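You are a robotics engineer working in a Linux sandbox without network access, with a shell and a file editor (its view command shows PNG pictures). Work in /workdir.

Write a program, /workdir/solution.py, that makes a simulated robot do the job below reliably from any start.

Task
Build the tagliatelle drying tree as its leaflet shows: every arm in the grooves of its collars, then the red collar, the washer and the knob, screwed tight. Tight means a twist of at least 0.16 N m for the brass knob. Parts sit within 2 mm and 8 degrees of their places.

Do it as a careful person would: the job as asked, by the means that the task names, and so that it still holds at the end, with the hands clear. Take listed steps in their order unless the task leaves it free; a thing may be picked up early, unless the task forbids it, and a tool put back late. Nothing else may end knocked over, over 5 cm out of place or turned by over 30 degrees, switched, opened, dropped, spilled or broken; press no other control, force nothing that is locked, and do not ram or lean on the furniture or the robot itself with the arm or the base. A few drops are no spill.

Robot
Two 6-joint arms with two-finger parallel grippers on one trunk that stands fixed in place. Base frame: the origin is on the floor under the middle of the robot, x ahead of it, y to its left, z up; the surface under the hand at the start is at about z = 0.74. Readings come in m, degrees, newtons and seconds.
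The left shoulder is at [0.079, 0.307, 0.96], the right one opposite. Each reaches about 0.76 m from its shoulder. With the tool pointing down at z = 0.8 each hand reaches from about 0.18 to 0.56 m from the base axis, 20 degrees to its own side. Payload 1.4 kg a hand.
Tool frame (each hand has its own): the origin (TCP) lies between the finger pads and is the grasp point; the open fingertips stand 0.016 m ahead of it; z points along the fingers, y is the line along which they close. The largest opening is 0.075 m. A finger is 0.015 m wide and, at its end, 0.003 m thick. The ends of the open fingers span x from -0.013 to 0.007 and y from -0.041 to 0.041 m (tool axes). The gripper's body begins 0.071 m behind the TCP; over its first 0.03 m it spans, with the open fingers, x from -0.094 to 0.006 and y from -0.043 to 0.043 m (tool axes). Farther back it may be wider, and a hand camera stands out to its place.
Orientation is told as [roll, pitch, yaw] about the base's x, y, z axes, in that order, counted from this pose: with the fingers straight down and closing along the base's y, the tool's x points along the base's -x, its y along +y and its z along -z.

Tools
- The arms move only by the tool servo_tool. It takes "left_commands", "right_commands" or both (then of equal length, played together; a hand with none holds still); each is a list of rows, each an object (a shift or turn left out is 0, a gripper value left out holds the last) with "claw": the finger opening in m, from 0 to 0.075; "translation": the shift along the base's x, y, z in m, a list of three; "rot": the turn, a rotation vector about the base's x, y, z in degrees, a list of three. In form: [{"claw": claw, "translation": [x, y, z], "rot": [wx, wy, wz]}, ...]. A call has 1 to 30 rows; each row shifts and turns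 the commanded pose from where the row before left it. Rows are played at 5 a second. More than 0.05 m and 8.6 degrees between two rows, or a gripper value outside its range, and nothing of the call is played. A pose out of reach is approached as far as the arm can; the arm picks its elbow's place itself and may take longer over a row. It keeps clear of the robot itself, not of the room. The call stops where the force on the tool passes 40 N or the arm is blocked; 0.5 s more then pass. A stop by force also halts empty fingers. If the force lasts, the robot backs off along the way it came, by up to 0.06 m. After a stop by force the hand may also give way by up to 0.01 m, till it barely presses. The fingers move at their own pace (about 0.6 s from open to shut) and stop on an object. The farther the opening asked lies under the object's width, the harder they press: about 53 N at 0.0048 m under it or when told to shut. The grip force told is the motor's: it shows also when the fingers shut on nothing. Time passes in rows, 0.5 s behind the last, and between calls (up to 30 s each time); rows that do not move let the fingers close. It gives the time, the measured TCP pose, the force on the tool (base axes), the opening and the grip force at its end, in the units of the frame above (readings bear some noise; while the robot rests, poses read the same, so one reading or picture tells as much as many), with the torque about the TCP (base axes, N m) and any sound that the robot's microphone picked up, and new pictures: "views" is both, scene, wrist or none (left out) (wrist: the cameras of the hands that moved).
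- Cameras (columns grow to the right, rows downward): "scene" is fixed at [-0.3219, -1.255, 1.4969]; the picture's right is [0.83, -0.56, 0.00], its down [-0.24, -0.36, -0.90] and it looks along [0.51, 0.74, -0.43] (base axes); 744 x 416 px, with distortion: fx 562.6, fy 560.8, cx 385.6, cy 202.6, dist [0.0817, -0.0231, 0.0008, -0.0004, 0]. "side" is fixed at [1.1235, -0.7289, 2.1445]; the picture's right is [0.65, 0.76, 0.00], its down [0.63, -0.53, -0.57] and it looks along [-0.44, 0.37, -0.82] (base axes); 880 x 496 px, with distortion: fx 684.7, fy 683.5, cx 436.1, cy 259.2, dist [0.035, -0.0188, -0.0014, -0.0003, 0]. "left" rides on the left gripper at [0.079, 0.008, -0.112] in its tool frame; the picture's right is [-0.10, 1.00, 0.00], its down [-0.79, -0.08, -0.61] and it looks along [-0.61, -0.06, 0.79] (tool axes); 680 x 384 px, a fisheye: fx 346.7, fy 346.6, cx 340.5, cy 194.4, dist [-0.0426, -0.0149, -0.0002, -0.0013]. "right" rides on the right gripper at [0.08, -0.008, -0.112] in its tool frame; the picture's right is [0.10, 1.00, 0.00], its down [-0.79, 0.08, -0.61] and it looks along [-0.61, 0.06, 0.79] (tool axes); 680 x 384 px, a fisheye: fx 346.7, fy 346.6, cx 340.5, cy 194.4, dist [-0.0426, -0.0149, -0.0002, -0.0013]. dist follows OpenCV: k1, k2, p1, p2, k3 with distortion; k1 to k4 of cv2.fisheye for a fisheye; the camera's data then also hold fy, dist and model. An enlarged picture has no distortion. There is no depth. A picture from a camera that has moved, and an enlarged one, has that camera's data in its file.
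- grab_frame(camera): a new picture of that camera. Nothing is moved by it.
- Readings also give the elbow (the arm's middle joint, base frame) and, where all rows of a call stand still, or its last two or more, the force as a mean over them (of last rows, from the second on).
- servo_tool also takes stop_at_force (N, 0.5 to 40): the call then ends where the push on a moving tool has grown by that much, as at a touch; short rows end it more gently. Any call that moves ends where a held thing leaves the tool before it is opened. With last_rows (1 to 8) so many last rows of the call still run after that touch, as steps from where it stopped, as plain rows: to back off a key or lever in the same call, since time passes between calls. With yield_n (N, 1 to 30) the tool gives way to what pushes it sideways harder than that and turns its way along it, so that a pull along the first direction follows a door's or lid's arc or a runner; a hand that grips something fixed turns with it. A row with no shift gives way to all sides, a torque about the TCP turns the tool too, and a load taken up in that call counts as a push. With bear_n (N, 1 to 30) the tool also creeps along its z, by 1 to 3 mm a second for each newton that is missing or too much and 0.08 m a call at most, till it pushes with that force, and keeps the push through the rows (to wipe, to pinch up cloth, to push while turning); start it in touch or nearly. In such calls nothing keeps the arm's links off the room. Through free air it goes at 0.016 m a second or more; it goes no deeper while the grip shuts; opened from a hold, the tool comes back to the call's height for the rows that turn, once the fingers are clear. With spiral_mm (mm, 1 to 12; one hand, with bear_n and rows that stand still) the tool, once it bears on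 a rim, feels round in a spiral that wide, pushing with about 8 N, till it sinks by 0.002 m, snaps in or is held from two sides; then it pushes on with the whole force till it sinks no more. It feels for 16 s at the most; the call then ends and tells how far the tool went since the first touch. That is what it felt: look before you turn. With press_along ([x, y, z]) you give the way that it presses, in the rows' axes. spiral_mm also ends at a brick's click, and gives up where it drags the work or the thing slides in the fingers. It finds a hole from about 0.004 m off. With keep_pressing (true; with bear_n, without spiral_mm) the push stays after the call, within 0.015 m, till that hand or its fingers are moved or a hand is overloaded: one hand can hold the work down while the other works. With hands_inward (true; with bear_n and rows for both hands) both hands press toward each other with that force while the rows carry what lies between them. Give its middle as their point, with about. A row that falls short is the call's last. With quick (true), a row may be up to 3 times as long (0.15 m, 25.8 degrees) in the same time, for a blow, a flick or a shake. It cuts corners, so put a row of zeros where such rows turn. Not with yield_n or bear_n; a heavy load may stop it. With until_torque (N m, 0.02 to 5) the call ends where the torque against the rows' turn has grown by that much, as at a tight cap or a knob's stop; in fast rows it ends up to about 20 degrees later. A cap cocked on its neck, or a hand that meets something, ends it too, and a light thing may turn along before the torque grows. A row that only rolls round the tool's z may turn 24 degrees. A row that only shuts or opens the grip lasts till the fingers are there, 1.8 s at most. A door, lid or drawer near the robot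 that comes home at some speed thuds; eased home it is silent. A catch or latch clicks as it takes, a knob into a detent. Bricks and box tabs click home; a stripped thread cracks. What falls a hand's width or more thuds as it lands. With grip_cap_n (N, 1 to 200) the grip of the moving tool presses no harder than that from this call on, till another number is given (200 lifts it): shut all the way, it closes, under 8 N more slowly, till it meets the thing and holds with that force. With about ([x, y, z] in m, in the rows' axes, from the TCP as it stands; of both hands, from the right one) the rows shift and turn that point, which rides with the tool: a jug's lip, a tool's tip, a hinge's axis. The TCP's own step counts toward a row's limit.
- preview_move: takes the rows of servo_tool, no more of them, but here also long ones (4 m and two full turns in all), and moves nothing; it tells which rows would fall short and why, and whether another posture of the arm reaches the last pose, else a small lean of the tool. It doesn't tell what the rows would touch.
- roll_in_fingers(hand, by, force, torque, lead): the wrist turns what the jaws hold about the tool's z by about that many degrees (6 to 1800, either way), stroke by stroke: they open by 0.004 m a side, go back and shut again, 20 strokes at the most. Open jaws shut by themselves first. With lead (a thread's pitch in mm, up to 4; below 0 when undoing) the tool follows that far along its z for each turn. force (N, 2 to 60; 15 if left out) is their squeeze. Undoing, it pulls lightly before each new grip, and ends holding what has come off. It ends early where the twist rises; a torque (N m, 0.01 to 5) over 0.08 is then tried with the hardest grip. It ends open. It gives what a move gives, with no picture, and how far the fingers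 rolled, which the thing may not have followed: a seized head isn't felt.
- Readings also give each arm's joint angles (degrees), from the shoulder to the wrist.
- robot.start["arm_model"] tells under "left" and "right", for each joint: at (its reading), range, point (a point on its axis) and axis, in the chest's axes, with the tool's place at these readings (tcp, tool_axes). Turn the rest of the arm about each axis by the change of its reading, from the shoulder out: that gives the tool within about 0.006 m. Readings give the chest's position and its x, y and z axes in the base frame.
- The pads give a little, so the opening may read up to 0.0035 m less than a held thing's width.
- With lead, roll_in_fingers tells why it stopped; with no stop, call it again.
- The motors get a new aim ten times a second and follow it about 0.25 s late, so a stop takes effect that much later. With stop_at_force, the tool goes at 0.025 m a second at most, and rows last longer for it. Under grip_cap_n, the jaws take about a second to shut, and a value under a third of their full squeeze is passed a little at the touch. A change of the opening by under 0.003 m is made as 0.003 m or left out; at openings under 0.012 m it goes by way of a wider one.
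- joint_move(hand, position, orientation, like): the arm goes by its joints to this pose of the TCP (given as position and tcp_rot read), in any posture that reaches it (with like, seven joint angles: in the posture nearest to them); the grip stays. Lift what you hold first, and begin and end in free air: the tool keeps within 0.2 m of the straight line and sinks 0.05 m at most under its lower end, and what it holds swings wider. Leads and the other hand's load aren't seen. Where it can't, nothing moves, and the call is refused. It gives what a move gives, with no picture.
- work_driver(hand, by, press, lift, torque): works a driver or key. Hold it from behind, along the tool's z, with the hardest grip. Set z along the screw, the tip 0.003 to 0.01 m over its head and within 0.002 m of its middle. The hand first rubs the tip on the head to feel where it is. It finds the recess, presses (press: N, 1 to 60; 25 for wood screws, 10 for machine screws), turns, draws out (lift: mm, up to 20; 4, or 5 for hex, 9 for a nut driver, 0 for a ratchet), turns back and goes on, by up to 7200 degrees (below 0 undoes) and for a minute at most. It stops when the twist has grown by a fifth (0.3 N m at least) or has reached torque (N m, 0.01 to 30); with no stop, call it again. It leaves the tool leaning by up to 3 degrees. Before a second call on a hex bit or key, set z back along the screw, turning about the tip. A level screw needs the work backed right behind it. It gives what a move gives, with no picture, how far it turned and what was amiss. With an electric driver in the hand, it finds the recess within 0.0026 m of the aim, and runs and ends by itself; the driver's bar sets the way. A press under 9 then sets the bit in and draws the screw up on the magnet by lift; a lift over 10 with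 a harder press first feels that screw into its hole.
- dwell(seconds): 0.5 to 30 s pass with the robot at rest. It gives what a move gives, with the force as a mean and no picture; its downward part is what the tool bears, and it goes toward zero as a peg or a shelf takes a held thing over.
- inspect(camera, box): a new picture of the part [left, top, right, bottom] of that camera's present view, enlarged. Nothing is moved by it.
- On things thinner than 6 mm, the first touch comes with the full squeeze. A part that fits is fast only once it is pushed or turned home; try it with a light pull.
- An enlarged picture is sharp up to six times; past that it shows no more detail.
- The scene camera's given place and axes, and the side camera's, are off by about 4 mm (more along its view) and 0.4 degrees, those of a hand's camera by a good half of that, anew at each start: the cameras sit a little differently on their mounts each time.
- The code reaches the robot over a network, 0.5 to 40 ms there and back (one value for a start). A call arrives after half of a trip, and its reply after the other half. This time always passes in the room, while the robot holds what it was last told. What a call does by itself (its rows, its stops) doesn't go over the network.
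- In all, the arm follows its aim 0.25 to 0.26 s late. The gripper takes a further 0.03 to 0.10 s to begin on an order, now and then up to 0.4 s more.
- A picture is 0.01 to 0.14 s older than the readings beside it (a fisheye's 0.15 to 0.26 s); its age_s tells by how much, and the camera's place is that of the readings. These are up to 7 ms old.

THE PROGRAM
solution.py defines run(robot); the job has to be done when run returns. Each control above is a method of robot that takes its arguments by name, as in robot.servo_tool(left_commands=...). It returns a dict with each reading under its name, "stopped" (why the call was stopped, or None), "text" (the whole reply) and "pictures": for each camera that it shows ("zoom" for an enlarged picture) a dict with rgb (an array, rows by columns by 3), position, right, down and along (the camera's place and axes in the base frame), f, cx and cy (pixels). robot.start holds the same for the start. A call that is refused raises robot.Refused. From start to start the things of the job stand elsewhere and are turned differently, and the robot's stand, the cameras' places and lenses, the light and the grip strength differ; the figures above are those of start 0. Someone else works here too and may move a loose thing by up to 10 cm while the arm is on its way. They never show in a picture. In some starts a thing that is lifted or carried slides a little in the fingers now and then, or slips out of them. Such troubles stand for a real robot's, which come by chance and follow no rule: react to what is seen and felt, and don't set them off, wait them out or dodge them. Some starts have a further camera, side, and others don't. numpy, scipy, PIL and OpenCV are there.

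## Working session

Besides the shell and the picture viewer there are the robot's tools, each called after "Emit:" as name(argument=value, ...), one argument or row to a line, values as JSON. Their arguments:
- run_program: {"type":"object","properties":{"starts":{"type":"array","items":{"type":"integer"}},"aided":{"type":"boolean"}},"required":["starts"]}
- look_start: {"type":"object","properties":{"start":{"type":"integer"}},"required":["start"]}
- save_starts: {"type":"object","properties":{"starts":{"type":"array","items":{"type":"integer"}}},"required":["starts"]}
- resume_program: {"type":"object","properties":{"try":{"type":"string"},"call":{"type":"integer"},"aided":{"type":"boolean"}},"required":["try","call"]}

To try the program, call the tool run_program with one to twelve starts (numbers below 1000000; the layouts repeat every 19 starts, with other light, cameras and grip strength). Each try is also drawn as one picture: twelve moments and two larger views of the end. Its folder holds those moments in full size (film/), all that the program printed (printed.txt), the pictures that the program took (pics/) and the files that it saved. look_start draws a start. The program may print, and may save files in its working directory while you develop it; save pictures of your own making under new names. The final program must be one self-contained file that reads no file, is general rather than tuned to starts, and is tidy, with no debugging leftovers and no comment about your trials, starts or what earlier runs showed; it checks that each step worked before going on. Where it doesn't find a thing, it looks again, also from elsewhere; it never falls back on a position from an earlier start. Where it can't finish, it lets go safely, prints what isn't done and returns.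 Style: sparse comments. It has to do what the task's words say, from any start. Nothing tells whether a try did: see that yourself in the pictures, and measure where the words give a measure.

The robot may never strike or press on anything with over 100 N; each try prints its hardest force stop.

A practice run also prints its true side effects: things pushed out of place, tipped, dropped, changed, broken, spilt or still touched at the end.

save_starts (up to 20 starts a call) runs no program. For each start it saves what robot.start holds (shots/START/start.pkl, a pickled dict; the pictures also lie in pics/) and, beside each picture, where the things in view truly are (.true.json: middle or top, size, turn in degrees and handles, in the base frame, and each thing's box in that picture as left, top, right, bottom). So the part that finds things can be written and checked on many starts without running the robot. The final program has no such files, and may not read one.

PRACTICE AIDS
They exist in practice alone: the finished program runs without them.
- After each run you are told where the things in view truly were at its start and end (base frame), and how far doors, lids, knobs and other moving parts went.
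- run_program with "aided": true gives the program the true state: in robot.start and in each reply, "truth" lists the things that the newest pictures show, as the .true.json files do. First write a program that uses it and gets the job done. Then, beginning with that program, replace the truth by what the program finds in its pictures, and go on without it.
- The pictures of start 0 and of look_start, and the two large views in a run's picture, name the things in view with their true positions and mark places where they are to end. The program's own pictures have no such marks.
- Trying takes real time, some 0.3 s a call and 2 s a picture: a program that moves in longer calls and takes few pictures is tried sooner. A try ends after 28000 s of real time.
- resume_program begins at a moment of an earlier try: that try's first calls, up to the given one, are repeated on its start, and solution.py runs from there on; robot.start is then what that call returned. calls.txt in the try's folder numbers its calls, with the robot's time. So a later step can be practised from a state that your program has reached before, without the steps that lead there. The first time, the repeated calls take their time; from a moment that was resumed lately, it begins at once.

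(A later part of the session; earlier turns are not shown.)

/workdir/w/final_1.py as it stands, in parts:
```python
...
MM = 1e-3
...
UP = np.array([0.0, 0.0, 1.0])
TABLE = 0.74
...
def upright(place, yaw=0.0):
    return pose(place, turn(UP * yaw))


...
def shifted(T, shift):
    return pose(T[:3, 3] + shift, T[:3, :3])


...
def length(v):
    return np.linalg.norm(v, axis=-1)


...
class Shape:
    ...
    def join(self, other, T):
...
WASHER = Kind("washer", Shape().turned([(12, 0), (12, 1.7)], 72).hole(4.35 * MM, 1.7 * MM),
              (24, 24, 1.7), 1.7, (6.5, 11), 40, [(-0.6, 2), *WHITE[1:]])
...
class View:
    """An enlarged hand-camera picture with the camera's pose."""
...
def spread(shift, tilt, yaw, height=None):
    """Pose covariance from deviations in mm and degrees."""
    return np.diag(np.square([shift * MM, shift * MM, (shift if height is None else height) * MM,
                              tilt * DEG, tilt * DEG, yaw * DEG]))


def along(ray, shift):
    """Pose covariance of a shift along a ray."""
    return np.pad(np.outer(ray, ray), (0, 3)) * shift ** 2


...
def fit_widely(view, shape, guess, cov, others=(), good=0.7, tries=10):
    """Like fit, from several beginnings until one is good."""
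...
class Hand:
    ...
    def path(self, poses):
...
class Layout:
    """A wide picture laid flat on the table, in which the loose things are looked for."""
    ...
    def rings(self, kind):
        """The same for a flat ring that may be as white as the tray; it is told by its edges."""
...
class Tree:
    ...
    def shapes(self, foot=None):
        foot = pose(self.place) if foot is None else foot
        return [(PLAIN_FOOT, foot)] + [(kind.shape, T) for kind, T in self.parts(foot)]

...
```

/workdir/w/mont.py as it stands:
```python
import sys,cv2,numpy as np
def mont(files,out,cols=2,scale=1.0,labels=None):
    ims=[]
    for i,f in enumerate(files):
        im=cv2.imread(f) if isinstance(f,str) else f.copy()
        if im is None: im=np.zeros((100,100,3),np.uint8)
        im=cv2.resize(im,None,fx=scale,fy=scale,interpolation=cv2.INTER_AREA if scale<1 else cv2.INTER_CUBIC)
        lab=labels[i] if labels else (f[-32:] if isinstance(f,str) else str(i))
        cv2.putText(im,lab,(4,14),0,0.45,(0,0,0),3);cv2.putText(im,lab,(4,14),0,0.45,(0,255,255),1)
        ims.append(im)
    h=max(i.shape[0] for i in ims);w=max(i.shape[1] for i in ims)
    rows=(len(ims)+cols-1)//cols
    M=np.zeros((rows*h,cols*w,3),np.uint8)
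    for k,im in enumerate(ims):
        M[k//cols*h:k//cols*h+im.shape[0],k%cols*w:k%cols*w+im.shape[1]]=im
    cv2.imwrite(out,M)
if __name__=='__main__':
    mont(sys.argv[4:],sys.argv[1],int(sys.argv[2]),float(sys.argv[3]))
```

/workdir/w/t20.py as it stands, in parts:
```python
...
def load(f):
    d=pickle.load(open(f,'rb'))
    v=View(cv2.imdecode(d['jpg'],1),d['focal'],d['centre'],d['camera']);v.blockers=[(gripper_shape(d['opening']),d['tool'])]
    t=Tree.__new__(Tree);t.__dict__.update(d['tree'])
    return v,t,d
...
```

View /workdir/w/m107.png

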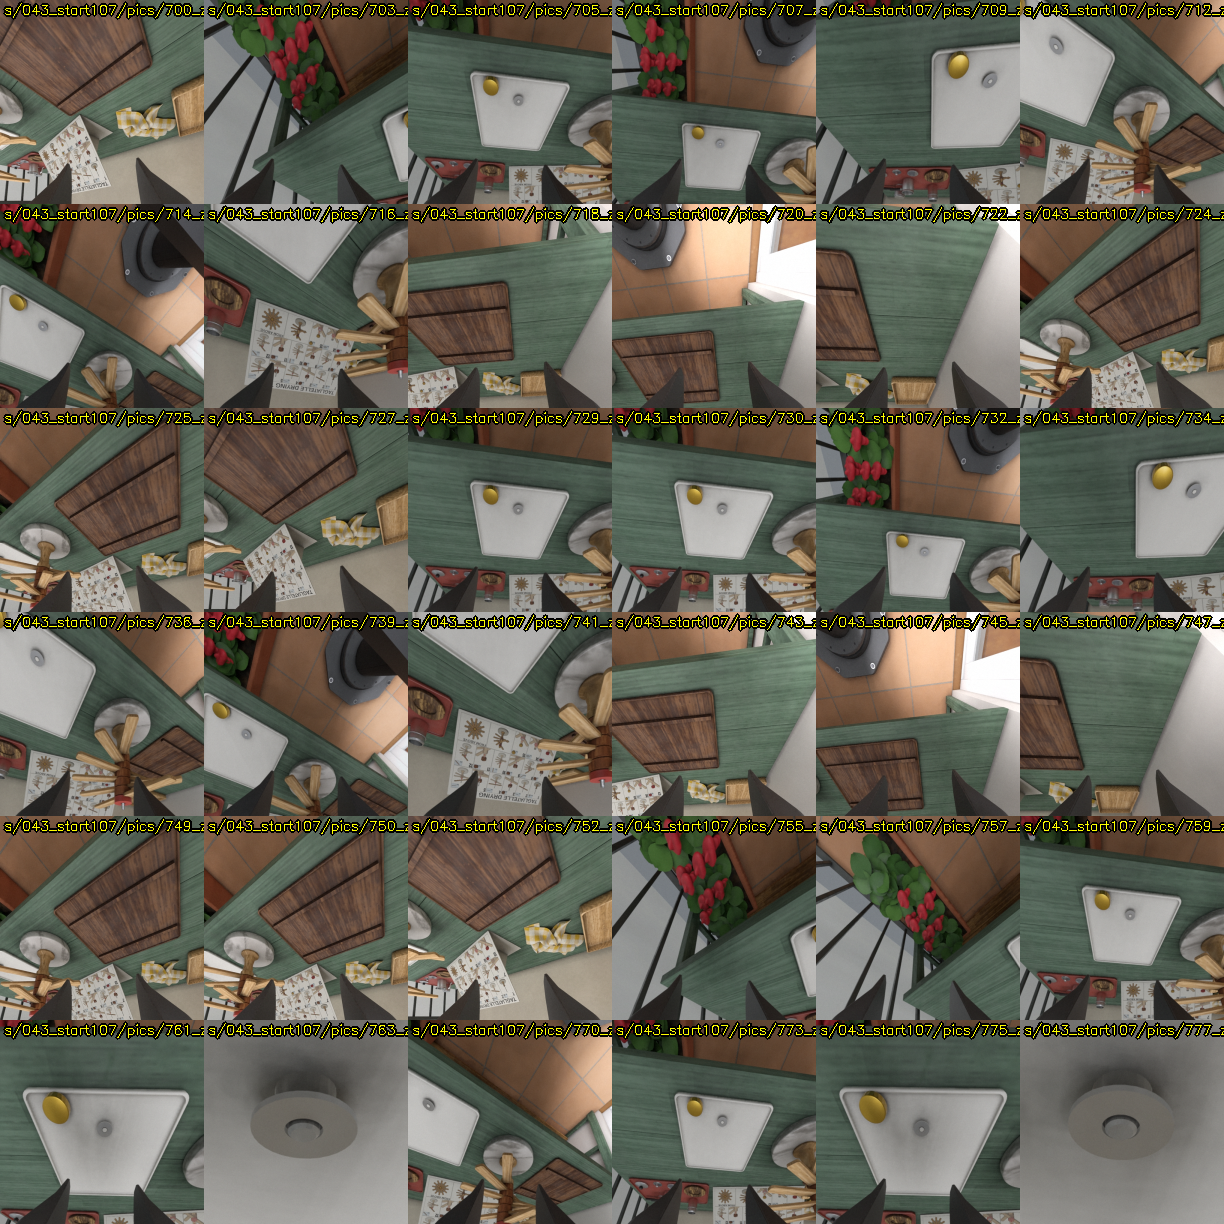

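```bash
cd /workdir && python3 w/mont.py w/m107.png 6 0.3 $(ls runs/043_start107/pics/*.png | tail -72 | head -36); cat w/mk.sh w/x3.py w/dev.py; cat w/t20.py
```

```text
#!/bin/bash
cd /workdir; : > solution.py
for f in src/[0-8]*.py w/dev.py "$@"; do cat $f >> solution.py; printf '\n\n' >> solution.py; done
python3 -m py_compile solution.py
def run(robot): guarded(robot,_run)
import pickle,time,os,traceback
np.set_printoptions(precision=2,suppress=True,linewidth=200)
class Spy:
    def __init__(s,robot): s.r=robot;s.start=robot.start;s.Refused=robot.Refused;s.n=0;s.last=robot.start;s.truth=robot.start.get('truth');s.log=[]
    def __getattr__(s,name):
        f=getattr(s.r,name)
        def g(**k):
            r=f(**k);s.n+=1
            if 'left_position' in r: s.last=r
            if r.get('truth'): s.truth=r['truth']
            s.log.append((s.n,name,k,{a:b for a,b in r.items() if a not in('pictures',)}))
            if r.get('stopped'): say('  [stop',r['stopped'],']')
            for line in r['text'].split('\n'):
                if 'sound' in line or 'hear' in line or 'micro' in line: say('  [',line,']')
            return r
        return g
def draw(view,items,crop=None,size=680,others=()):
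    im=view.rgb[:,:,::-1].copy(); pts=[]
    for shape,T in items: pts.append(view.contour(shape,T,others,500)[0])
    for p,col in zip(pts,[(255,255,0),(0,255,255),(255,0,255),(0,255,0)]*9):
        for x in p: cv2.circle(im,(int(x[0]*16),int(x[1]*16)),11,col,-1,cv2.LINE_AA,4)
    return im
SPY=[None];TREE=[]
def snap(name,view,items,others=()):
    os.makedirs('dbg',exist_ok=True);cv2.imwrite(f'dbg/{SPY[0].n:04d}_{name}.jpg',draw(view,items,others=others))
    os.makedirs('views',exist_ok=True);pickle.dump(dict(jpg=cv2.imencode('.jpg',view.rgb,[cv2.IMWRITE_JPEG_QUALITY,97,cv2.IMWRITE_JPEG_SAMPLING_FACTOR,cv2.IMWRITE_JPEG_SAMPLING_FACTOR_444])[1],focal=view.focal,centre=view.centre,camera=view.camera,tool=view.blockers[0][1],opening=view.opening,poses=[T for _,T in items],truth=SPY[0].truth,tree=TREE and dict(TREE[-1].__dict__)),open(f'views/{SPY[0].n:04d}_{name}.pkl','wb'))
def say(*a):
    with open('log.txt','a') as f: print(SPY[0].n,f"{SPY[0].last['time_s']:.0f}s",*a,file=f)
def mmdeg(g): return np.r_[g[:3]*1e3,np.degrees(g[3:])].round(2)
def truth(name=None):
    return [(t['name'].split()[0],t['centre'],t['foot_top_z'][0],t['yaw'],t['tilt']) for t in SPY[0].truth or [] if name is None or name in t['name']]
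def checkpoint(job,name):
    def strip(h):
        x={k:v for k,v in h.__dict__.items() if k not in('chain','lens','robot','other')};x['chain']=h.chain.__dict__;x['lens']={k:v for k,v in h.lens.items() if k!='rgb'}
        x['load']=h.load and (h.load[0].name,h.load[1]);return x
    d=dict(job.__dict__);d['left'],d['right']=strip(job.left),strip(job.right);d['tree']=job.tree.__dict__;del d['hands']
    d['things']=[(t.kind.name,t.T,t.merit) for t in job.things]
    d['dropped']=[k.name for k in job.dropped]
    pickle.dump((SPY[0].n,d),open(f'cp_{SPY[0].n}.pkl','wb'));say('checkpoint',name)
def restore(robot,path):
    n,d=pickle.load(open(path,'rb'));SPY[0].n=n;K={k.name:k for k in STEPS+[TRAY,PEG]}
    job=Job.__new__(Job);job.__dict__.update(d)
    for s in('left','right'):
        h=Hand.__new__(Hand);h.__dict__.update(d[s]);h.chain=Chain.__new__(Chain);h.chain.__dict__.update(d[s]['chain']);h.robot=robot
        h.load=h.load and (K[h.load[0]],h.load[1]);setattr(job,s,h)
    job.hands=job.left,job.right;job.left.other,job.right.other=job.right,job.left
    job.tree=Tree.__new__(Tree);job.tree.__dict__.update(d['tree']);TREE.append(job.tree)
    job.things=[Thing(K[k],T,m) for k,T,m in d['things']]
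    job.dropped={K[k] for k in d.get('dropped',[])}
    return job
def true_top(tree):
    t=[t for t in truth() if t[2]>.8 and t[0]!='marble'];f=truth('marble')
    if not t or not f: return ''
    t=max(t,key=lambda t:t[2]);return f"| TRUE {t[0]} above {(t[2]-tree.seat[2])*1e3:.0f} off ideal {wrap((t[3]-15*(t[0]=='grooved')-f[0][3]-30*(tree.level//2))*DEG)/DEG:.0f} tilt {t[4]}"
def knob_truth():
    t=[t for t in SPY[0].truth or [] if 'knob' in t['name']];f=truth('marble');r=truth('red')
    return (t and (t[0]['foot_top_z'][0],t[0]['yaw']),f and (f[0][1][:2],f[0][3]),r and r[0][3])
_run=run
def guarded(robot,f):
    robot=SPY[0]=Spy(robot)
    try: f(robot)
    except Exception: say(traceback.format_exc());print(traceback.format_exc()[-600:])
    finally: pickle.dump([(n,a,k,{x:y for x,y in r.items() if x!='text' or r.get('stopped')}) for n,a,k,r in robot.log],open('log.pkl','wb'))
import sys,pickle,glob,time; sys.path.insert(0,'/workdir'); sys.path.insert(0,'/workdir/w')
import solution as S
from solution import *
from mont import mont
S.say=lambda *a: print(*a)
def load(f):
    d=pickle.load(open(f,'rb'))
    v=View(cv2.imdecode(d['jpg'],1),d['focal'],d['centre'],d['camera']);v.blockers=[(gripper_shape(d['opening']),d['tool'])]
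    t=Tree.__new__(Tree);t.__dict__.update(d['tree'])
    return v,t,d
if __name__=='__main__':
    kind={k.name.split()[0]:k for k in STEPS+[TRAY]}[sys.argv[1]]
    ims=[];labs=[]
    for f in sys.argv[2:]:
        v,t,d=load(f);print(f,[(x['centre'],x['tilt']) for x in d['truth'] or [] if kind.name.split()[0] in x['name'] and x['centre'][2]<.8])
        t0=time.time();L=Layout(v,t.shapes());found=L.find(kind,lambda p:5e-3,True)
        print('   ',f'{time.time()-t0:.1f}s',[(round(x.merit,2),round(tilt_of(x.T)/DEG),(apply(x.T,kind.middle)*1e3).round()) for x in found])
        ims.append(draw(v,[(kind.shape,x.T) for x in found]));labs.append(f[-16:])
    mont(ims,'/workdir/w/m.png',3,0.7,labs)
```

View /workdir/w/m107.png

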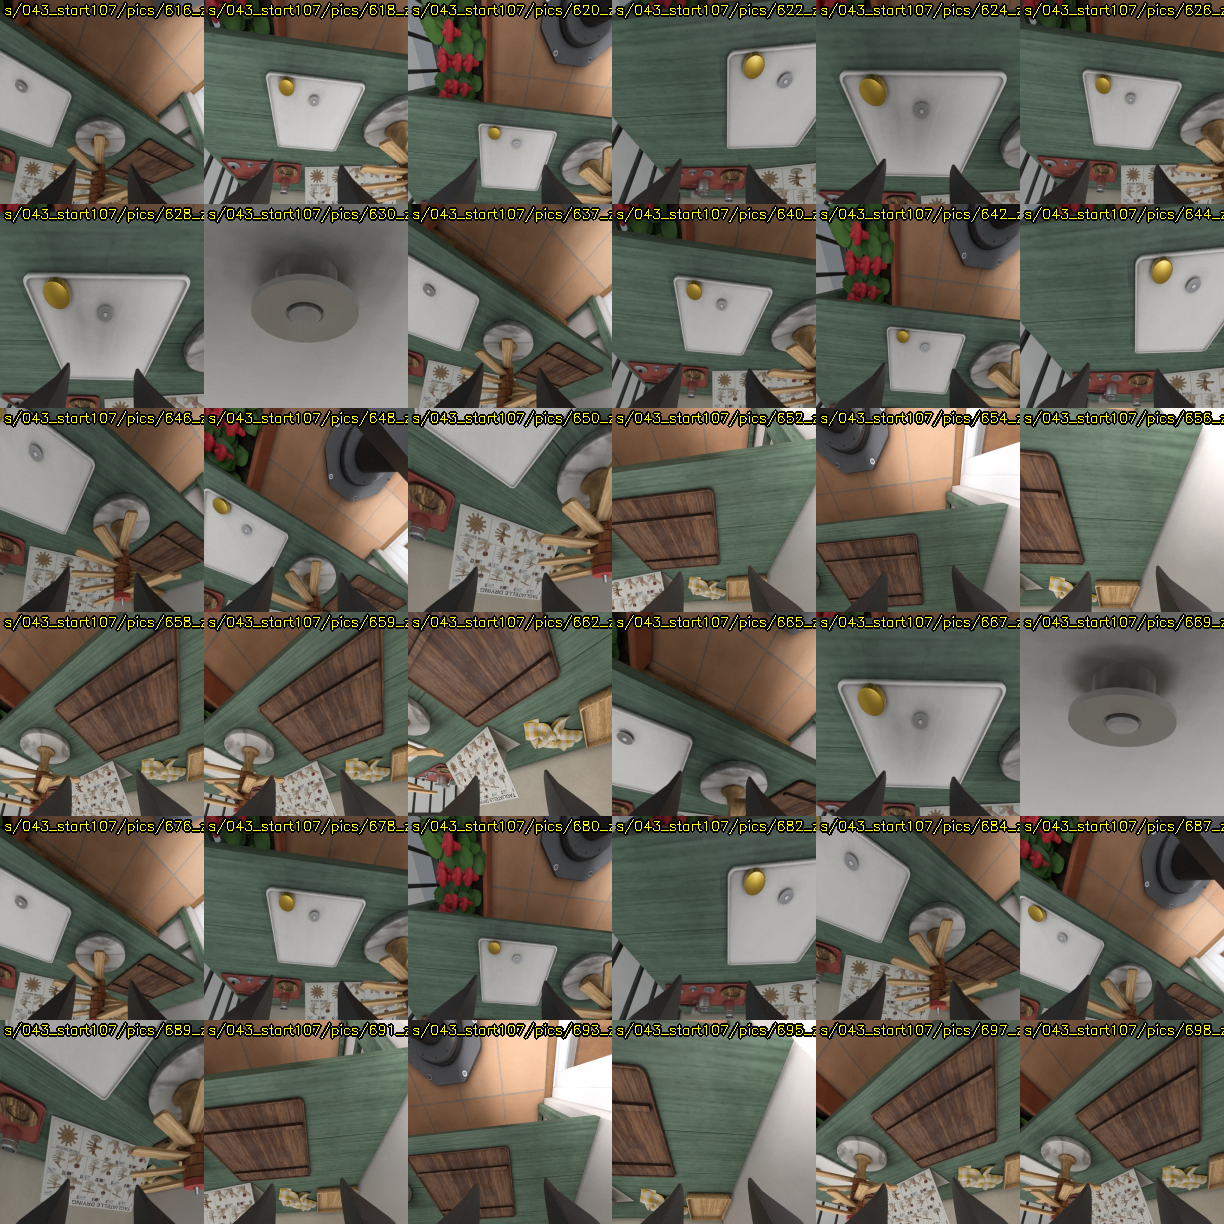

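```bash
cd /workdir && cp -r src src_old7 && w/mk.sh w/x3.py && grep -n "# dev" src/*.py | cut -c1-220; ls -d runs/*/views | wc -l; du -sh runs; df -h . | tail -1
```

```text
src/20_view.py:12:        self.rgb = rgb  # dev
src/30_arm.py:100:        self.force = value("force")  # dev
src/30_arm.py:296:        view.opening = self.opening  # dev
src/45_spot.py:36:    say(f'  lying {kind.name} {seen.support:.2f} {best.support:.2f} ev {seen.evidence:.0f} {best.evidence:.0f} tilt {tilt_of(seen.T) / DEG:.0f} {tilt_of(best.T) / DEG:.0f}', apply(best.T, kind.middle) *
src/50_tree.py:8:        TREE.append(self)  # dev
src/50_tree.py:70:        say(f'  rod {trunk.support:.2f} {rod.support:.2f}', (guess[:3, 3] - self.tip) * 1e3, gap(rod.T, guess)[:3] * 1e3)  # dev
src/50_tree.py:82:        say(f'turn {still.support:.2f} {seen.support:.2f} {angle / DEG:.1f}')  # dev
src/60_job.py:78:        snap('survey', view, [(t.kind.shape, t.T) for t in seen])  # dev
src/60_job.py:79:        say('survey', ' '.join(f'{t.kind.name[0]}{t.merit:.2f}' for t in seen))  # dev
src/60_job.py:123:                snap('cal', view, [(PLAIN_FOOT, seen.T)])  # dev
src/60_job.py:128:        say('calibrated', hand.side, calibration.foot[:2, 3] * 1e3, calibration.misfit(), '\n   fingers', np.std(fingers, 0)[:3] * 1e3, np.median(fingers, 0)[:3] * 1e3, 'wrist', np.degrees(hand.chain.er
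src/60_job.py:150:        cv2.imwrite('dbg/room.png', np.dstack([free * 255, passable * 255, room * 1500]).clip(0, 255).astype(np.uint8))  # dev
src/60_job.py:172:            say('drag', mmdeg(gap(hand.tool, end)), hand.force, hand.opening)  # dev
src/60_job.py:182:        snap('tree', view, [(PLAIN_FOOT, seen.T)])  # dev
src/60_job.py:183:        say(f'tree {seen.support:.2f}', (seen.T[:3, 3] - self.tree.place) * 1e3, truth('foot'))  # dev
src/60_job.py:199:            snap('checktree', view, [(PLAIN_FOOT, seen.T)])  # dev
src/60_job.py:200:            say(f'check tree {seen.support:.2f}', (seen.T[:3, 3] - tree.place) * 1e3, truth('foot'))  # dev
src/60_job.py:226:            snap('groove', view, [(FOOT, seen.T)])  # dev
src/60_job.py:227:            say(f'groove {seen.support:.2f}', wrap(yaw_of(seen.T)) / DEG, truth('foot'))  # dev
src/60_job.py:244:        say('foot to', goal, 'from', place)  # dev
src/60_job.py:251:        say('left sees', (place - self.tree.place) * 1e3)  # dev
src/62_pick.py:104:                note = (cost, wrap(heading_of(tool) - hand.radial(thing.place), 2 * np.pi) / DEG, np.arcsin(tool[:3, 2] @ flat(heading_of(tool))) / DEG, opening * 1e3, room * 1e3)  # dev
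src/62_pick.py:108:        say('grasp', np.array(note))  # dev
src/62_pick.py:117:        snap('close', view, [(kind.shape, seen.T)])  # dev
src/62_pick.py:118:        say(f'close {seen.support:.2f}', mmdeg(gap(seen.T, thing.T)))  # dev
src/62_pick.py:143:        say('gripped', hand.opening, mmdeg(gap(hand.tool, tool)))  # dev
src/62_pick.py:173:        snap('load', view, [(kind.shape, seen.T)])  # dev
src/62_pick.py:174:        say(f'load {seen.support:.2f}', mmdeg(frame.T @ gap(seen.T, T)), f'tilt {tilt_of(seen.T) / DEG:.1f} open {hand.opening:.4f}')  # dev
src/62_pick.py:176:            snap('lost', view, [(kind.shape, seen.T)])  # dev
src/62_pick.py:208:                say('stand up', spot, (heading - hand.radial(spot)) / DEG, lean / DEG, tilt_of(tool @ held) / DEG)  # dev
src/64_stack.py:35:        snap('tip', view, [(kind.shape, T), (ROD, pose(tip))])  # dev
src/64_stack.py:46:        snap('side', side, [(shape, seen.T), (ROD, pose(tip + shift)), (gripper, fingers)])  # dev
src/64_stack.py:47:        say(f'side {seen.support:.2f} depth {depth * 1e3:.2f} rise {rise * 1e3:.2f} hole', (T[:3, 3] - tip + ray * depth + UP * rise) @ turn(UP * heading_of(hand.tool)) * 1e3)  # dev
src/64_stack.py:90:        say('glide', mmdeg(gap(hand.tool @ hand.load[1], poses[-1] @ hand.load[1])), hand.force)  # dev
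src/64_stack.py:134:        say('bottom', (bottom - seat[2]) * 1e3, f'{trunk.support:.2f} short {wrap(yaw - wanted) / DEG:.1f}')  # dev
src/64_stack.py:166:        say('regrip', hand.side, heading / DEG, lean / DEG, _ / DEG)  # dev
src/64_stack.py:175:        say(f'seen shift {trunk.support:.2f}', (apply(trunk.T, tree.seat - tree.place) - tree.seat) * 1e3)  # dev
src/64_stack.py:176:        snap('shift', view, [(PLAIN_FOOT, trunk.T)])  # dev
src/64_stack.py:187:        say('regripped', shift * 1e3, hand.opening, mmdeg(gap(hand.tool, shifted(tool, shift))))  # dev
src/64_stack.py:235:        snap('top', view, [(kind.shape, seen.T), (PLAIN_FOOT, trunk.T)])  # dev
src/64_stack.py:236:        say(f'top {seen.support:.2f} trunk {trunk.support:.2f} above {above * 1e3:.2f} yaw {wrap(yaw_of(seen.T)) / DEG:.1f} off {off / DEG:.1f}', mmdeg(gap(seen.T, guess)), true_top(tree))  # dev
src/64_stack.py:250:            checkpoint(self, f'picked{tree.level}')  # dev
src/66_knob.py:19:            say('knob started', offset * 1e3, truth('knob'))  # dev
src/66_knob.py:58:                say('brace', cost, (T[:3, 3] - tree.place) * 1e3, heading_of(T) / DEG, np.arccos(-T[2, 2]) / DEG)  # dev
src/66_knob.py:107:        say('stroke', np.array(torques), twist[-1].round(2), mmdeg(gap(hand.tool, knob_grip(self.tree.newest[:3, 3], part[-1]))), knob_truth())  # dev
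src/66_knob.py:152:            checkpoint(self, 'started')  # dev
src/68_end.py:44:                checkpoint(self, step.__name__ + str(self.tree.level))  # dev
src/68_end.py:48:                say('SETBACK', setback)  # dev
62
13G	runs
/dev/vda        252G   14G   68G  17% /
```

Emit:
run_program(
  starts=[107],
  aided=true,
)

```text
start 107: the program ran to its end; ended at 2145 s after 821 calls; force stops 0; side effects: none; picture: runs/044_start107/film.png
truly, at the start (base frame, m): marble tree foot middle [0.489, -0.09, 0.876], turned -152.0 degrees; drying arm middle [0.54, 0.32, 0.761], turned 0.0 degrees; drying arm middle [0.54, 0.272, 0.761], turned 0.0 degrees; drying arm middle [0.54, 0.224, 0.761], turned 0.0 degrees; drying arm middle [0.54, 0.176, 0.761], turned 0.0 degrees; drying arm middle [0.54, 0.128, 0.761], turned 0.0 degrees; drying arm middle [0.54, 0.08, 0.761], turned 0.0 degrees; grooved collar middle [0.631, -0.471, 0.751], turned 55.0 degrees; grooved collar middle [0.699, -0.413, 0.751], turned -98.0 degrees; grooved collar middle [0.515, -0.267, 0.756], turned -110.0 degrees; grooved collar middle [0.51, -0.415, 0.756], turned 138.0 degrees; grooved collar middle [0.429, -0.276, 0.756], turned -8.0 degrees; wide washer middle [0.443, -0.335, 0.755], turned -90.0 degrees; brass knob middle [0.413, -0.4, 0.756], turned -90.0 degrees; collar tray middle [0.515, -0.335, 0.748], turned -90.0 degrees; drying arm tray middle [0.54, 0.2, 0.748], turned -90.0 degrees
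truly, at the end (base frame, m): marble tree foot middle [0.489, -0.09, 0.876], turned -151.0 degrees; drying arm middle [0.49, -0.09, 0.981], turned -1.0 degrees; drying arm middle [0.49, -0.09, 0.957], turned -32.0 degrees; drying arm middle [0.49, -0.09, 0.909], turned -92.0 degrees; drying arm middle [0.49, -0.09, 0.933], turned -63.0 degrees; drying arm middle [0.49, -0.09, 0.886], turned 59.0 degrees; drying arm middle [0.49, -0.09, 0.862], turned 29.0 degrees; grooved collar middle [0.49, -0.09, 0.945], turned 133.0 degrees; grooved collar middle [0.49, -0.09, 0.969], turned -16.0 degrees; grooved collar middle [0.49, -0.09, 0.874], turned -137.0 degrees; grooved collar middle [0.49, -0.09, 0.921], turned 103.0 degrees; grooved collar middle [0.489, -0.09, 0.898], turned 74.0 degrees; red top collar middle [0.489, -0.09, 0.99], turned 179.0 degrees; wide washer middle [0.443, -0.335, 0.755], turned -90.0 degrees; brass knob middle [0.413, -0.4, 0.756], turned -90.0 degrees; collar tray middle [0.515, -0.335, 0.748], turned -90.0 degrees
Not finished: no washer was found. Not yet in place: washer, knob.
```

```bash
cd /workdir && grep -n "checkpoint add_part1[12]" runs/044_start107/log.txt; awk '/checkpoint add_part12/{p=1} p' runs/044_start107/log.txt | cut -c1-150 | grep -v "lying" | head -70; echo; grep -h -A6 "checkpoint add_part12" runs/0{35,41}*/log.txt | grep -E "survey|close" | cut -c1-90 | paste - - | head -30
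```

```text
333:455 1024s checkpoint add_part11
363:492 1125s checkpoint add_part12
492 1125s checkpoint add_part12
494 1130s survey t0.70 k0.81
496 1135s survey t0.72 w0.57 k0.84
498 1139s survey t0.72 k0.81
500 1145s survey t0.72 w0.57 w0.39 k0.84
502 1149s survey t0.72 k0.81
504 1155s survey t0.72 w0.57 k0.84
506 1159s survey t0.71 k0.81
508 1164s survey t0.72 w0.56 k0.83
510 1169s survey t0.71 k0.81
512 1174s survey t0.72 w0.57 w0.37 k0.83
514 1179s survey t0.70 k0.80
516 1184s survey t0.72 w0.57 k0.83
518 1189s survey t0.71 k0.80
520 1194s survey t0.72 w0.57 w0.43 k0.84
522 1199s survey t0.70 k0.80
522 1199s SETBACK no washer was found
526 1206s check tree 0.67 [-0.23  0.89 -3.02] [('marble', [0.489, -0.09, 0.876], 0.74, -151.0, 0)]
526 1206s turn 0.72 0.74 0.1
528 1211s top 0.37 trunk 0.68 above 2.63 yaw 0.1 off 0.0 [-0.13  0.46  1.13 -2.28  2.18  0.05] | TRUE red above -16 off ideal -30 tilt 0
531 1220s top 0.34 trunk 0.74 above 2.41 yaw 0.1 off 0.0 [-0.17 -0.31  0.91  1.05  0.99 -0.  ] | TRUE red above -16 off ideal -30 tilt 0
533 1225s survey t0.72 w0.61 k0.84
535 1232s survey t0.69 w0.50 k0.81
535 1232s grasp [-0.09  4.89 30.25 46.   14.43]
537 1241s close 0.18 [ 0.3  -0.66  2.53  1.65 -1.65  0.1 ]
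537 1241s SETBACK the washer is not where it was
544 1250s check tree 0.69 [-1.03 -0.41  0.75] [('marble', [0.489, -0.09, 0.876], 0.74, -151.0, 0)]
544 1250s turn 0.70 0.69 -0.1
546 1255s survey t0.72 w0.61 k0.82
548 1262s survey t0.70 w0.52 k0.80
548 1262s grasp [ 0.86  4.7  23.   46.   16.03]
550 1269s close 0.18 [ 0.53 -0.03  2.59  2.03 -5.05  0.83]
550 1269s SETBACK the washer is not where it was
557 1278s check tree 0.68 [-2.2  -1.13  1.27] [('marble', [0.489, -0.09, 0.876], 0.74, -151.0, 0)]
557 1278s turn 0.68 0.69 -0.2
559 1283s survey t0.72 w0.60 k0.83
561 1290s survey t0.80 w0.48 w0.46 k0.77
563 1300s survey t0.81 w0.61 k0.80
565 1306s survey t0.69 k0.80
567 1314s survey t0.72 w0.59 k0.81
569 1321s survey t0.70 k0.80
571 1329s survey t0.72 w0.60 k0.84
573 1335s survey t0.71 k0.80
575 1344s survey t0.72 w0.58 k0.84
577 1351s survey t0.69 w0.50 k0.79
577 1351s grasp [ 1.89  5.18 30.25 46.   14.7 ]
579 1359s close 0.16 [ 6.26  0.54 -0.    2.28 -8.18  0.58]
579 1359s SETBACK the washer is not where it was
586 1368s check tree 0.65 [-0.99 -0.53 -0.21] [('marble', [0.489, -0.09, 0.876], 0.74, -151.0, 0)]
586 1368s turn 0.69 0.71 -0.1
588 1373s survey t0.72 w0.58 k0.83
590 1380s survey t0.80 w0.47 k0.77
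592 1391s survey t0.81 w0.63 k0.80
594 1396s survey t0.69 k0.80
596 1404s survey t0.72 w0.60 k0.84
598 1411s survey t0.80 w0.50 w0.42 k0.76
600 1422s survey t0.81 w0.62 k0.80
602 1427s survey t0.69 k0.80
604 1435s survey t0.72 w0.59 k0.84
606 1442s survey t0.70 k0.81
608 1450s survey t0.72 w0.60 w0.36 k0.82
610 1457s survey t0.80 w0.50 w0.43 k0.78
612 1467s survey t0.81 w0.62 k0.79
614 1472s survey t0.69 w0.51 k0.80
614 1472s grasp [ 2.9   5.19 23.   46.   15.71]
616 1480s close 0.18 [-0.3  -0.39  3.42  2.4  -7.08  0.38]
616 1480s SETBACK the washer is not where it was
623 1489s check tree 0.70 [-2.28 -1.11  2.15] [('marble', [0.489, -0.09, 0.876], 0.74, -151.0, 0)]
623 1489s turn 0.68 0.68 -0.0
625 1493s survey t0.73 w0.60 k0.83

497 1062s survey t0.71 w0.71 k0.83	499 1068s close 0.78 [-1.35  0.78  0.75 -0.31  0.32  0.06]
460 981s survey t0.66 w0.55 w0.31 k0.82	462 986s close 0.77 [-0.08 -0.46 -0.01 -0.24  0.09 -0.36]
461 964s survey t0.70 w0.66 k0.81	463 969s close 0.81 [-0.67  0.02 -0.27 -0.46  0.15 -0.15]
533 1104s survey t0.68 w0.64 k0.82	535 1108s close 0.82 [ 0.49  0.66 -0.85 -0.23  0.57 -0.65]
573 1164s survey t0.70 w0.65 k0.78	575 1169s close 0.78 [ 0.31  0.23  0.27 -0.66  0.32 -0.24]
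493 1068s survey t0.71 w0.51 k0.84	495 1073s close 0.77 [-0.04  0.5   0.1  -0.43  0.52 -0.33]
521 1113s survey t0.60 w0.55 k0.75	523 1117s close 0.78 [ 0.63  0.4  -0.4  -0.56  0.   -0.31]
508 1098s survey t0.70 w0.61 k0.81	510 1103s close 0.80 [-0.03 -0.13  0.57 -0.43 -0.06 -0.08]
456 951s survey t0.72 w0.65 k0.82	458 957s close 0.80 [-1.34  0.7   0.71 -0.8   0.03  0.12]
545 1184s survey t0.77 w0.59 w0.32 k0.83	547 1191s close 0.75 [ 1.94  0.84 -1.61 -0.12  0.47  0.04]
561 1319s survey t0.65 w0.61 w0.36 k0.83	563 1324s close 0.80 [-0.22  1.74  0.43 -0.35 -0.02  0.74]
616 1565s survey t0.66 w0.58 k0.83	618 1570s close 0.76 [ 1.13 -0.32 -0.44 -0.63  0.03 -0.65]
639 1554s survey t0.67 w0.64 k0.81	641 1560s close 0.80 [ 0.17  1.91 -0.91 -0.34  0.12  0.05]
589 1381s survey t0.70 w0.64 k0.63	591 1385s close 0.80 [ 0.08 -0.58  0.45 -0.4  -0.07  0.26]
648 1570s survey t0.72 w0.71 k0.83	650 1575s close 0.78 [-0.63 -1.18 -1.01 -0.08  0.26 -0.16]
579 1407s survey t0.72 w0.65 w0.30 k0.80	581 1412s close 0.82 [ 0.2   0.54  0.2  -0.57  0.37  0.41]
```

```bash
cd /workdir && ls runs/044_start107/dbg | awk -F_ '$1>=494 && $1<=560' | tr '\n' ' '; f=$(ls runs/035_start2*/dbg/*close.jpg | tail -2 | head -1); python3 w/mont.py w/m.png 2 0.9 runs/044_start107/dbg/0537_close.jpg runs/044_start107/dbg/0550_close.jpg runs/044_start107/dbg/0498_survey.jpg $f
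```

```text
0494_survey.jpg 0496_survey.jpg 0498_survey.jpg 0500_survey.jpg 0502_survey.jpg 0504_survey.jpg 0506_survey.jpg 0508_survey.jpg 0510_survey.jpg 0512_survey.jpg 0514_survey.jpg 0516_survey.jpg 0518_survey.jpg 0520_survey.jpg 0522_survey.jpg 0526_checktree.jpg 0528_top.jpg 0531_top.jpg 0533_survey.jpg 0535_survey.jpg 0537_close.jpg 0544_checktree.jpg 0546_survey.jpg 0548_survey.jpg 0550_close.jpg 0557_checktree.jpg 0559_survey.jpg 
```

View /workdir/w/m.png

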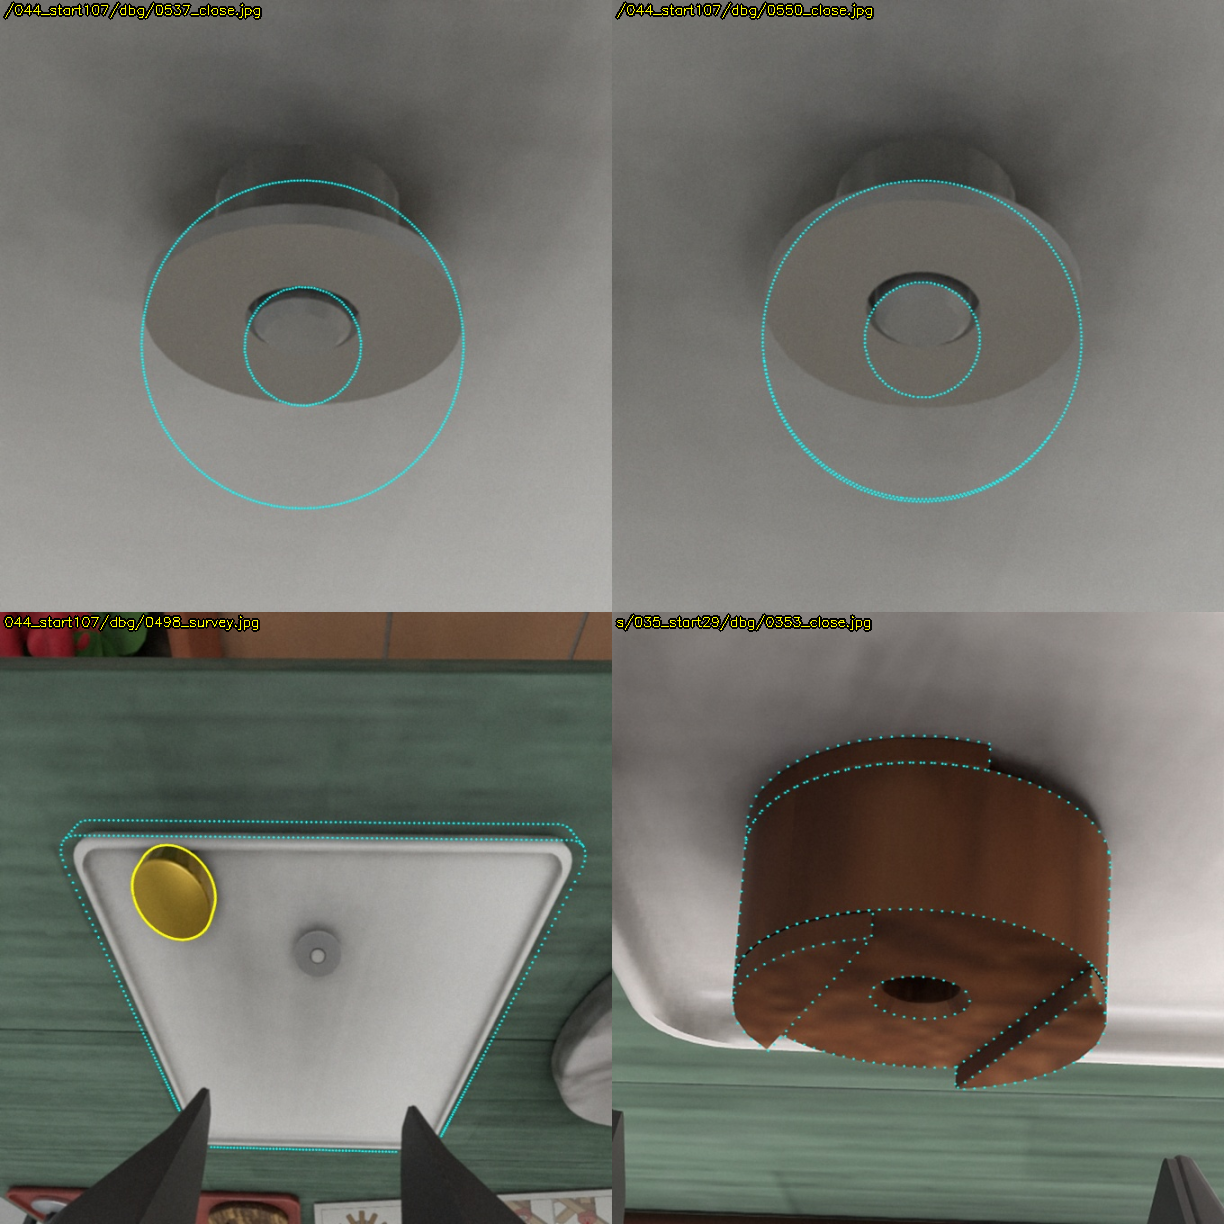

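```bash
cd /workdir && sed -n 383,402p w/final_1.py; cat > w/t30.py <<'EOF'
import sys; sys.path.insert(0,'/workdir/w')
from t20 import *
S.say=lambda *a: None
import re,os
base=View.edge_strength
def cands(v,t,gain):
    L=Layout(v,t.shapes()); kind=WASHER
    View.edge_strength=lambda s,*a: base(s,*a)*gain
    score,yaws=L.rings(kind); out=[]
    tops=np.argwhere((score>=cv2.dilate(score,np.ones((13,13))))&(score>0.4))
    for cell in sorted(map(tuple,tops),key=lambda c:-score[c])[:3]:
        place=L.grid[cell]; ray=(place-v.eye)/(v.eye-place)[2]
        levels=5e-3+np.array([0,9])*MM
        guess=upright(place-UP*kind.height/2); guess=shifted(guess,ray*(guess[2,3]-TABLE-levels.mean()))
        cov=spread(4,.7,2.5,1)+along(ray,3*MM+np.ptp(levels)/2)
        seen=fit_widely(v,kind.shape,guess,cov,L.others,good=.6,tries=3)
        out.append((score[cell],seen.support,seen.T[:3,3]))
    return out
if __name__=='__main__':
  for f in sys.argv[1:]:
    v,t,d=load(f); tr=[x['centre'] for x in d['truth'] or [] if 'washer' in x['name']]
    s=f[5:].replace('/views','')[:-11]
    for gain in (1,2,3):
        s+=' |'+' '.join(('T' if tr and length((p-tr[0])[:2])<.02 else 'f')+f'{a:.2f}/{b:.2f}' for a,b,p in cands(v,t,gain))
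    print(s,flush=True)
EOF
python3 w/t30.py runs/044_start107/views/0{494,496,498,500,502,512,520,535,561,563,565,590}_survey.pkl
```

```text
def best_fit(*fits):
    return max(fits, key=lambda f: f.support)


def spread(shift, tilt, yaw, height=None):
    """Pose covariance from deviations in mm and degrees."""
    return np.diag(np.square([shift * MM, shift * MM, (shift if height is None else height) * MM,
                              tilt * DEG, tilt * DEG, yaw * DEG]))


def along(ray, shift):
    """Pose covariance of a shift along a ray."""
    return np.pad(np.outer(ray, ray), (0, 3)) * shift ** 2


def edge_peaks(strength, keep=4):
    left, mid, right = strength[:, :-2], strength[:, 1:-1], strength[:, 2:]
    peak = np.where((mid > left) & (mid >= right), mid, 0)
    fine = np.clip(0.5 * (right - left) / np.maximum(2 * mid - left - right, 1e-6), -0.5, 0.5)
    k = np.argsort(-peak, 1)[:, :keep]
044_start107/0494 |T0.98/0.53 f0.62/0.58 f0.60/0.53 |T0.98/0.69 f0.62/0.60 f0.60/0.62 |T0.98/0.74 f0.62/0.60 f0.60/0.64
044_start107/0496 |T1.08/0.63 f0.77/0.67 f0.67/0.58 |T1.08/0.75 f0.77/0.72 f0.67/0.57 |T1.08/0.78 f0.77/0.74 f0.67/0.60
044_start107/0498 |T0.95/0.53 f0.65/0.52 f0.59/0.38 |T0.95/0.69 f0.65/0.57 f0.59/0.44 |T0.95/0.74 f0.65/0.59 f0.59/0.48
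044_start107/0500 |T1.08/0.63 f0.76/0.70 f0.68/0.57 |T1.08/0.75 f0.76/0.73 f0.68/0.60 |T1.08/0.79 f0.76/0.76 f0.68/0.62
044_start107/0502 |T0.98/0.54 f0.65/0.51 f0.59/0.54 |T0.98/0.70 f0.65/0.52 f0.59/0.62 |T0.98/0.75 f0.65/0.53 f0.59/0.66
044_start107/0512 |T1.08/0.63 f0.74/0.60 f0.67/0.34 |T1.08/0.75 f0.74/0.68 f0.67/0.64 |T1.08/0.79 f0.74/0.71 f0.67/0.68
044_start107/0520 |T1.05/0.63 f0.73/0.67 f0.71/0.58 |T1.05/0.75 f0.73/0.77 f0.71/0.61 |T1.05/0.79 f0.73/0.76 f0.71/0.62
044_start107/0535 |T0.96/0.51 f0.70/0.59 f0.66/0.53 |T0.96/0.69 f0.70/0.62 f0.66/0.58 |T0.96/0.73 f0.70/0.62 f0.66/0.59
044_start107/0561 |T0.85/0.56 f0.76/0.38 f0.61/0.42 |T0.85/0.74 f0.76/0.43 f0.61/0.50 |T0.85/0.81 f0.76/0.47 f0.61/0.59
044_start107/0563 |T1.12/0.69 f0.69/0.39 f0.59/0.60 |T1.12/0.80 f0.69/0.47 f0.59/0.64 |T1.12/0.83 f0.69/0.50 f0.59/0.68
044_start107/0565 |T0.97/0.51 f0.66/0.57 f0.64/0.53 |T0.97/0.68 f0.66/0.60 f0.64/0.61 |T0.97/0.73 f0.66/0.60 f0.64/0.60
044_start107/0590 |T0.85/0.56 f0.75/0.37 f0.63/0.42 |T0.85/0.74 f0.75/0.42 f0.63/0.51 |T0.85/0.80 f0.75/0.46 f0.63/0.56
```

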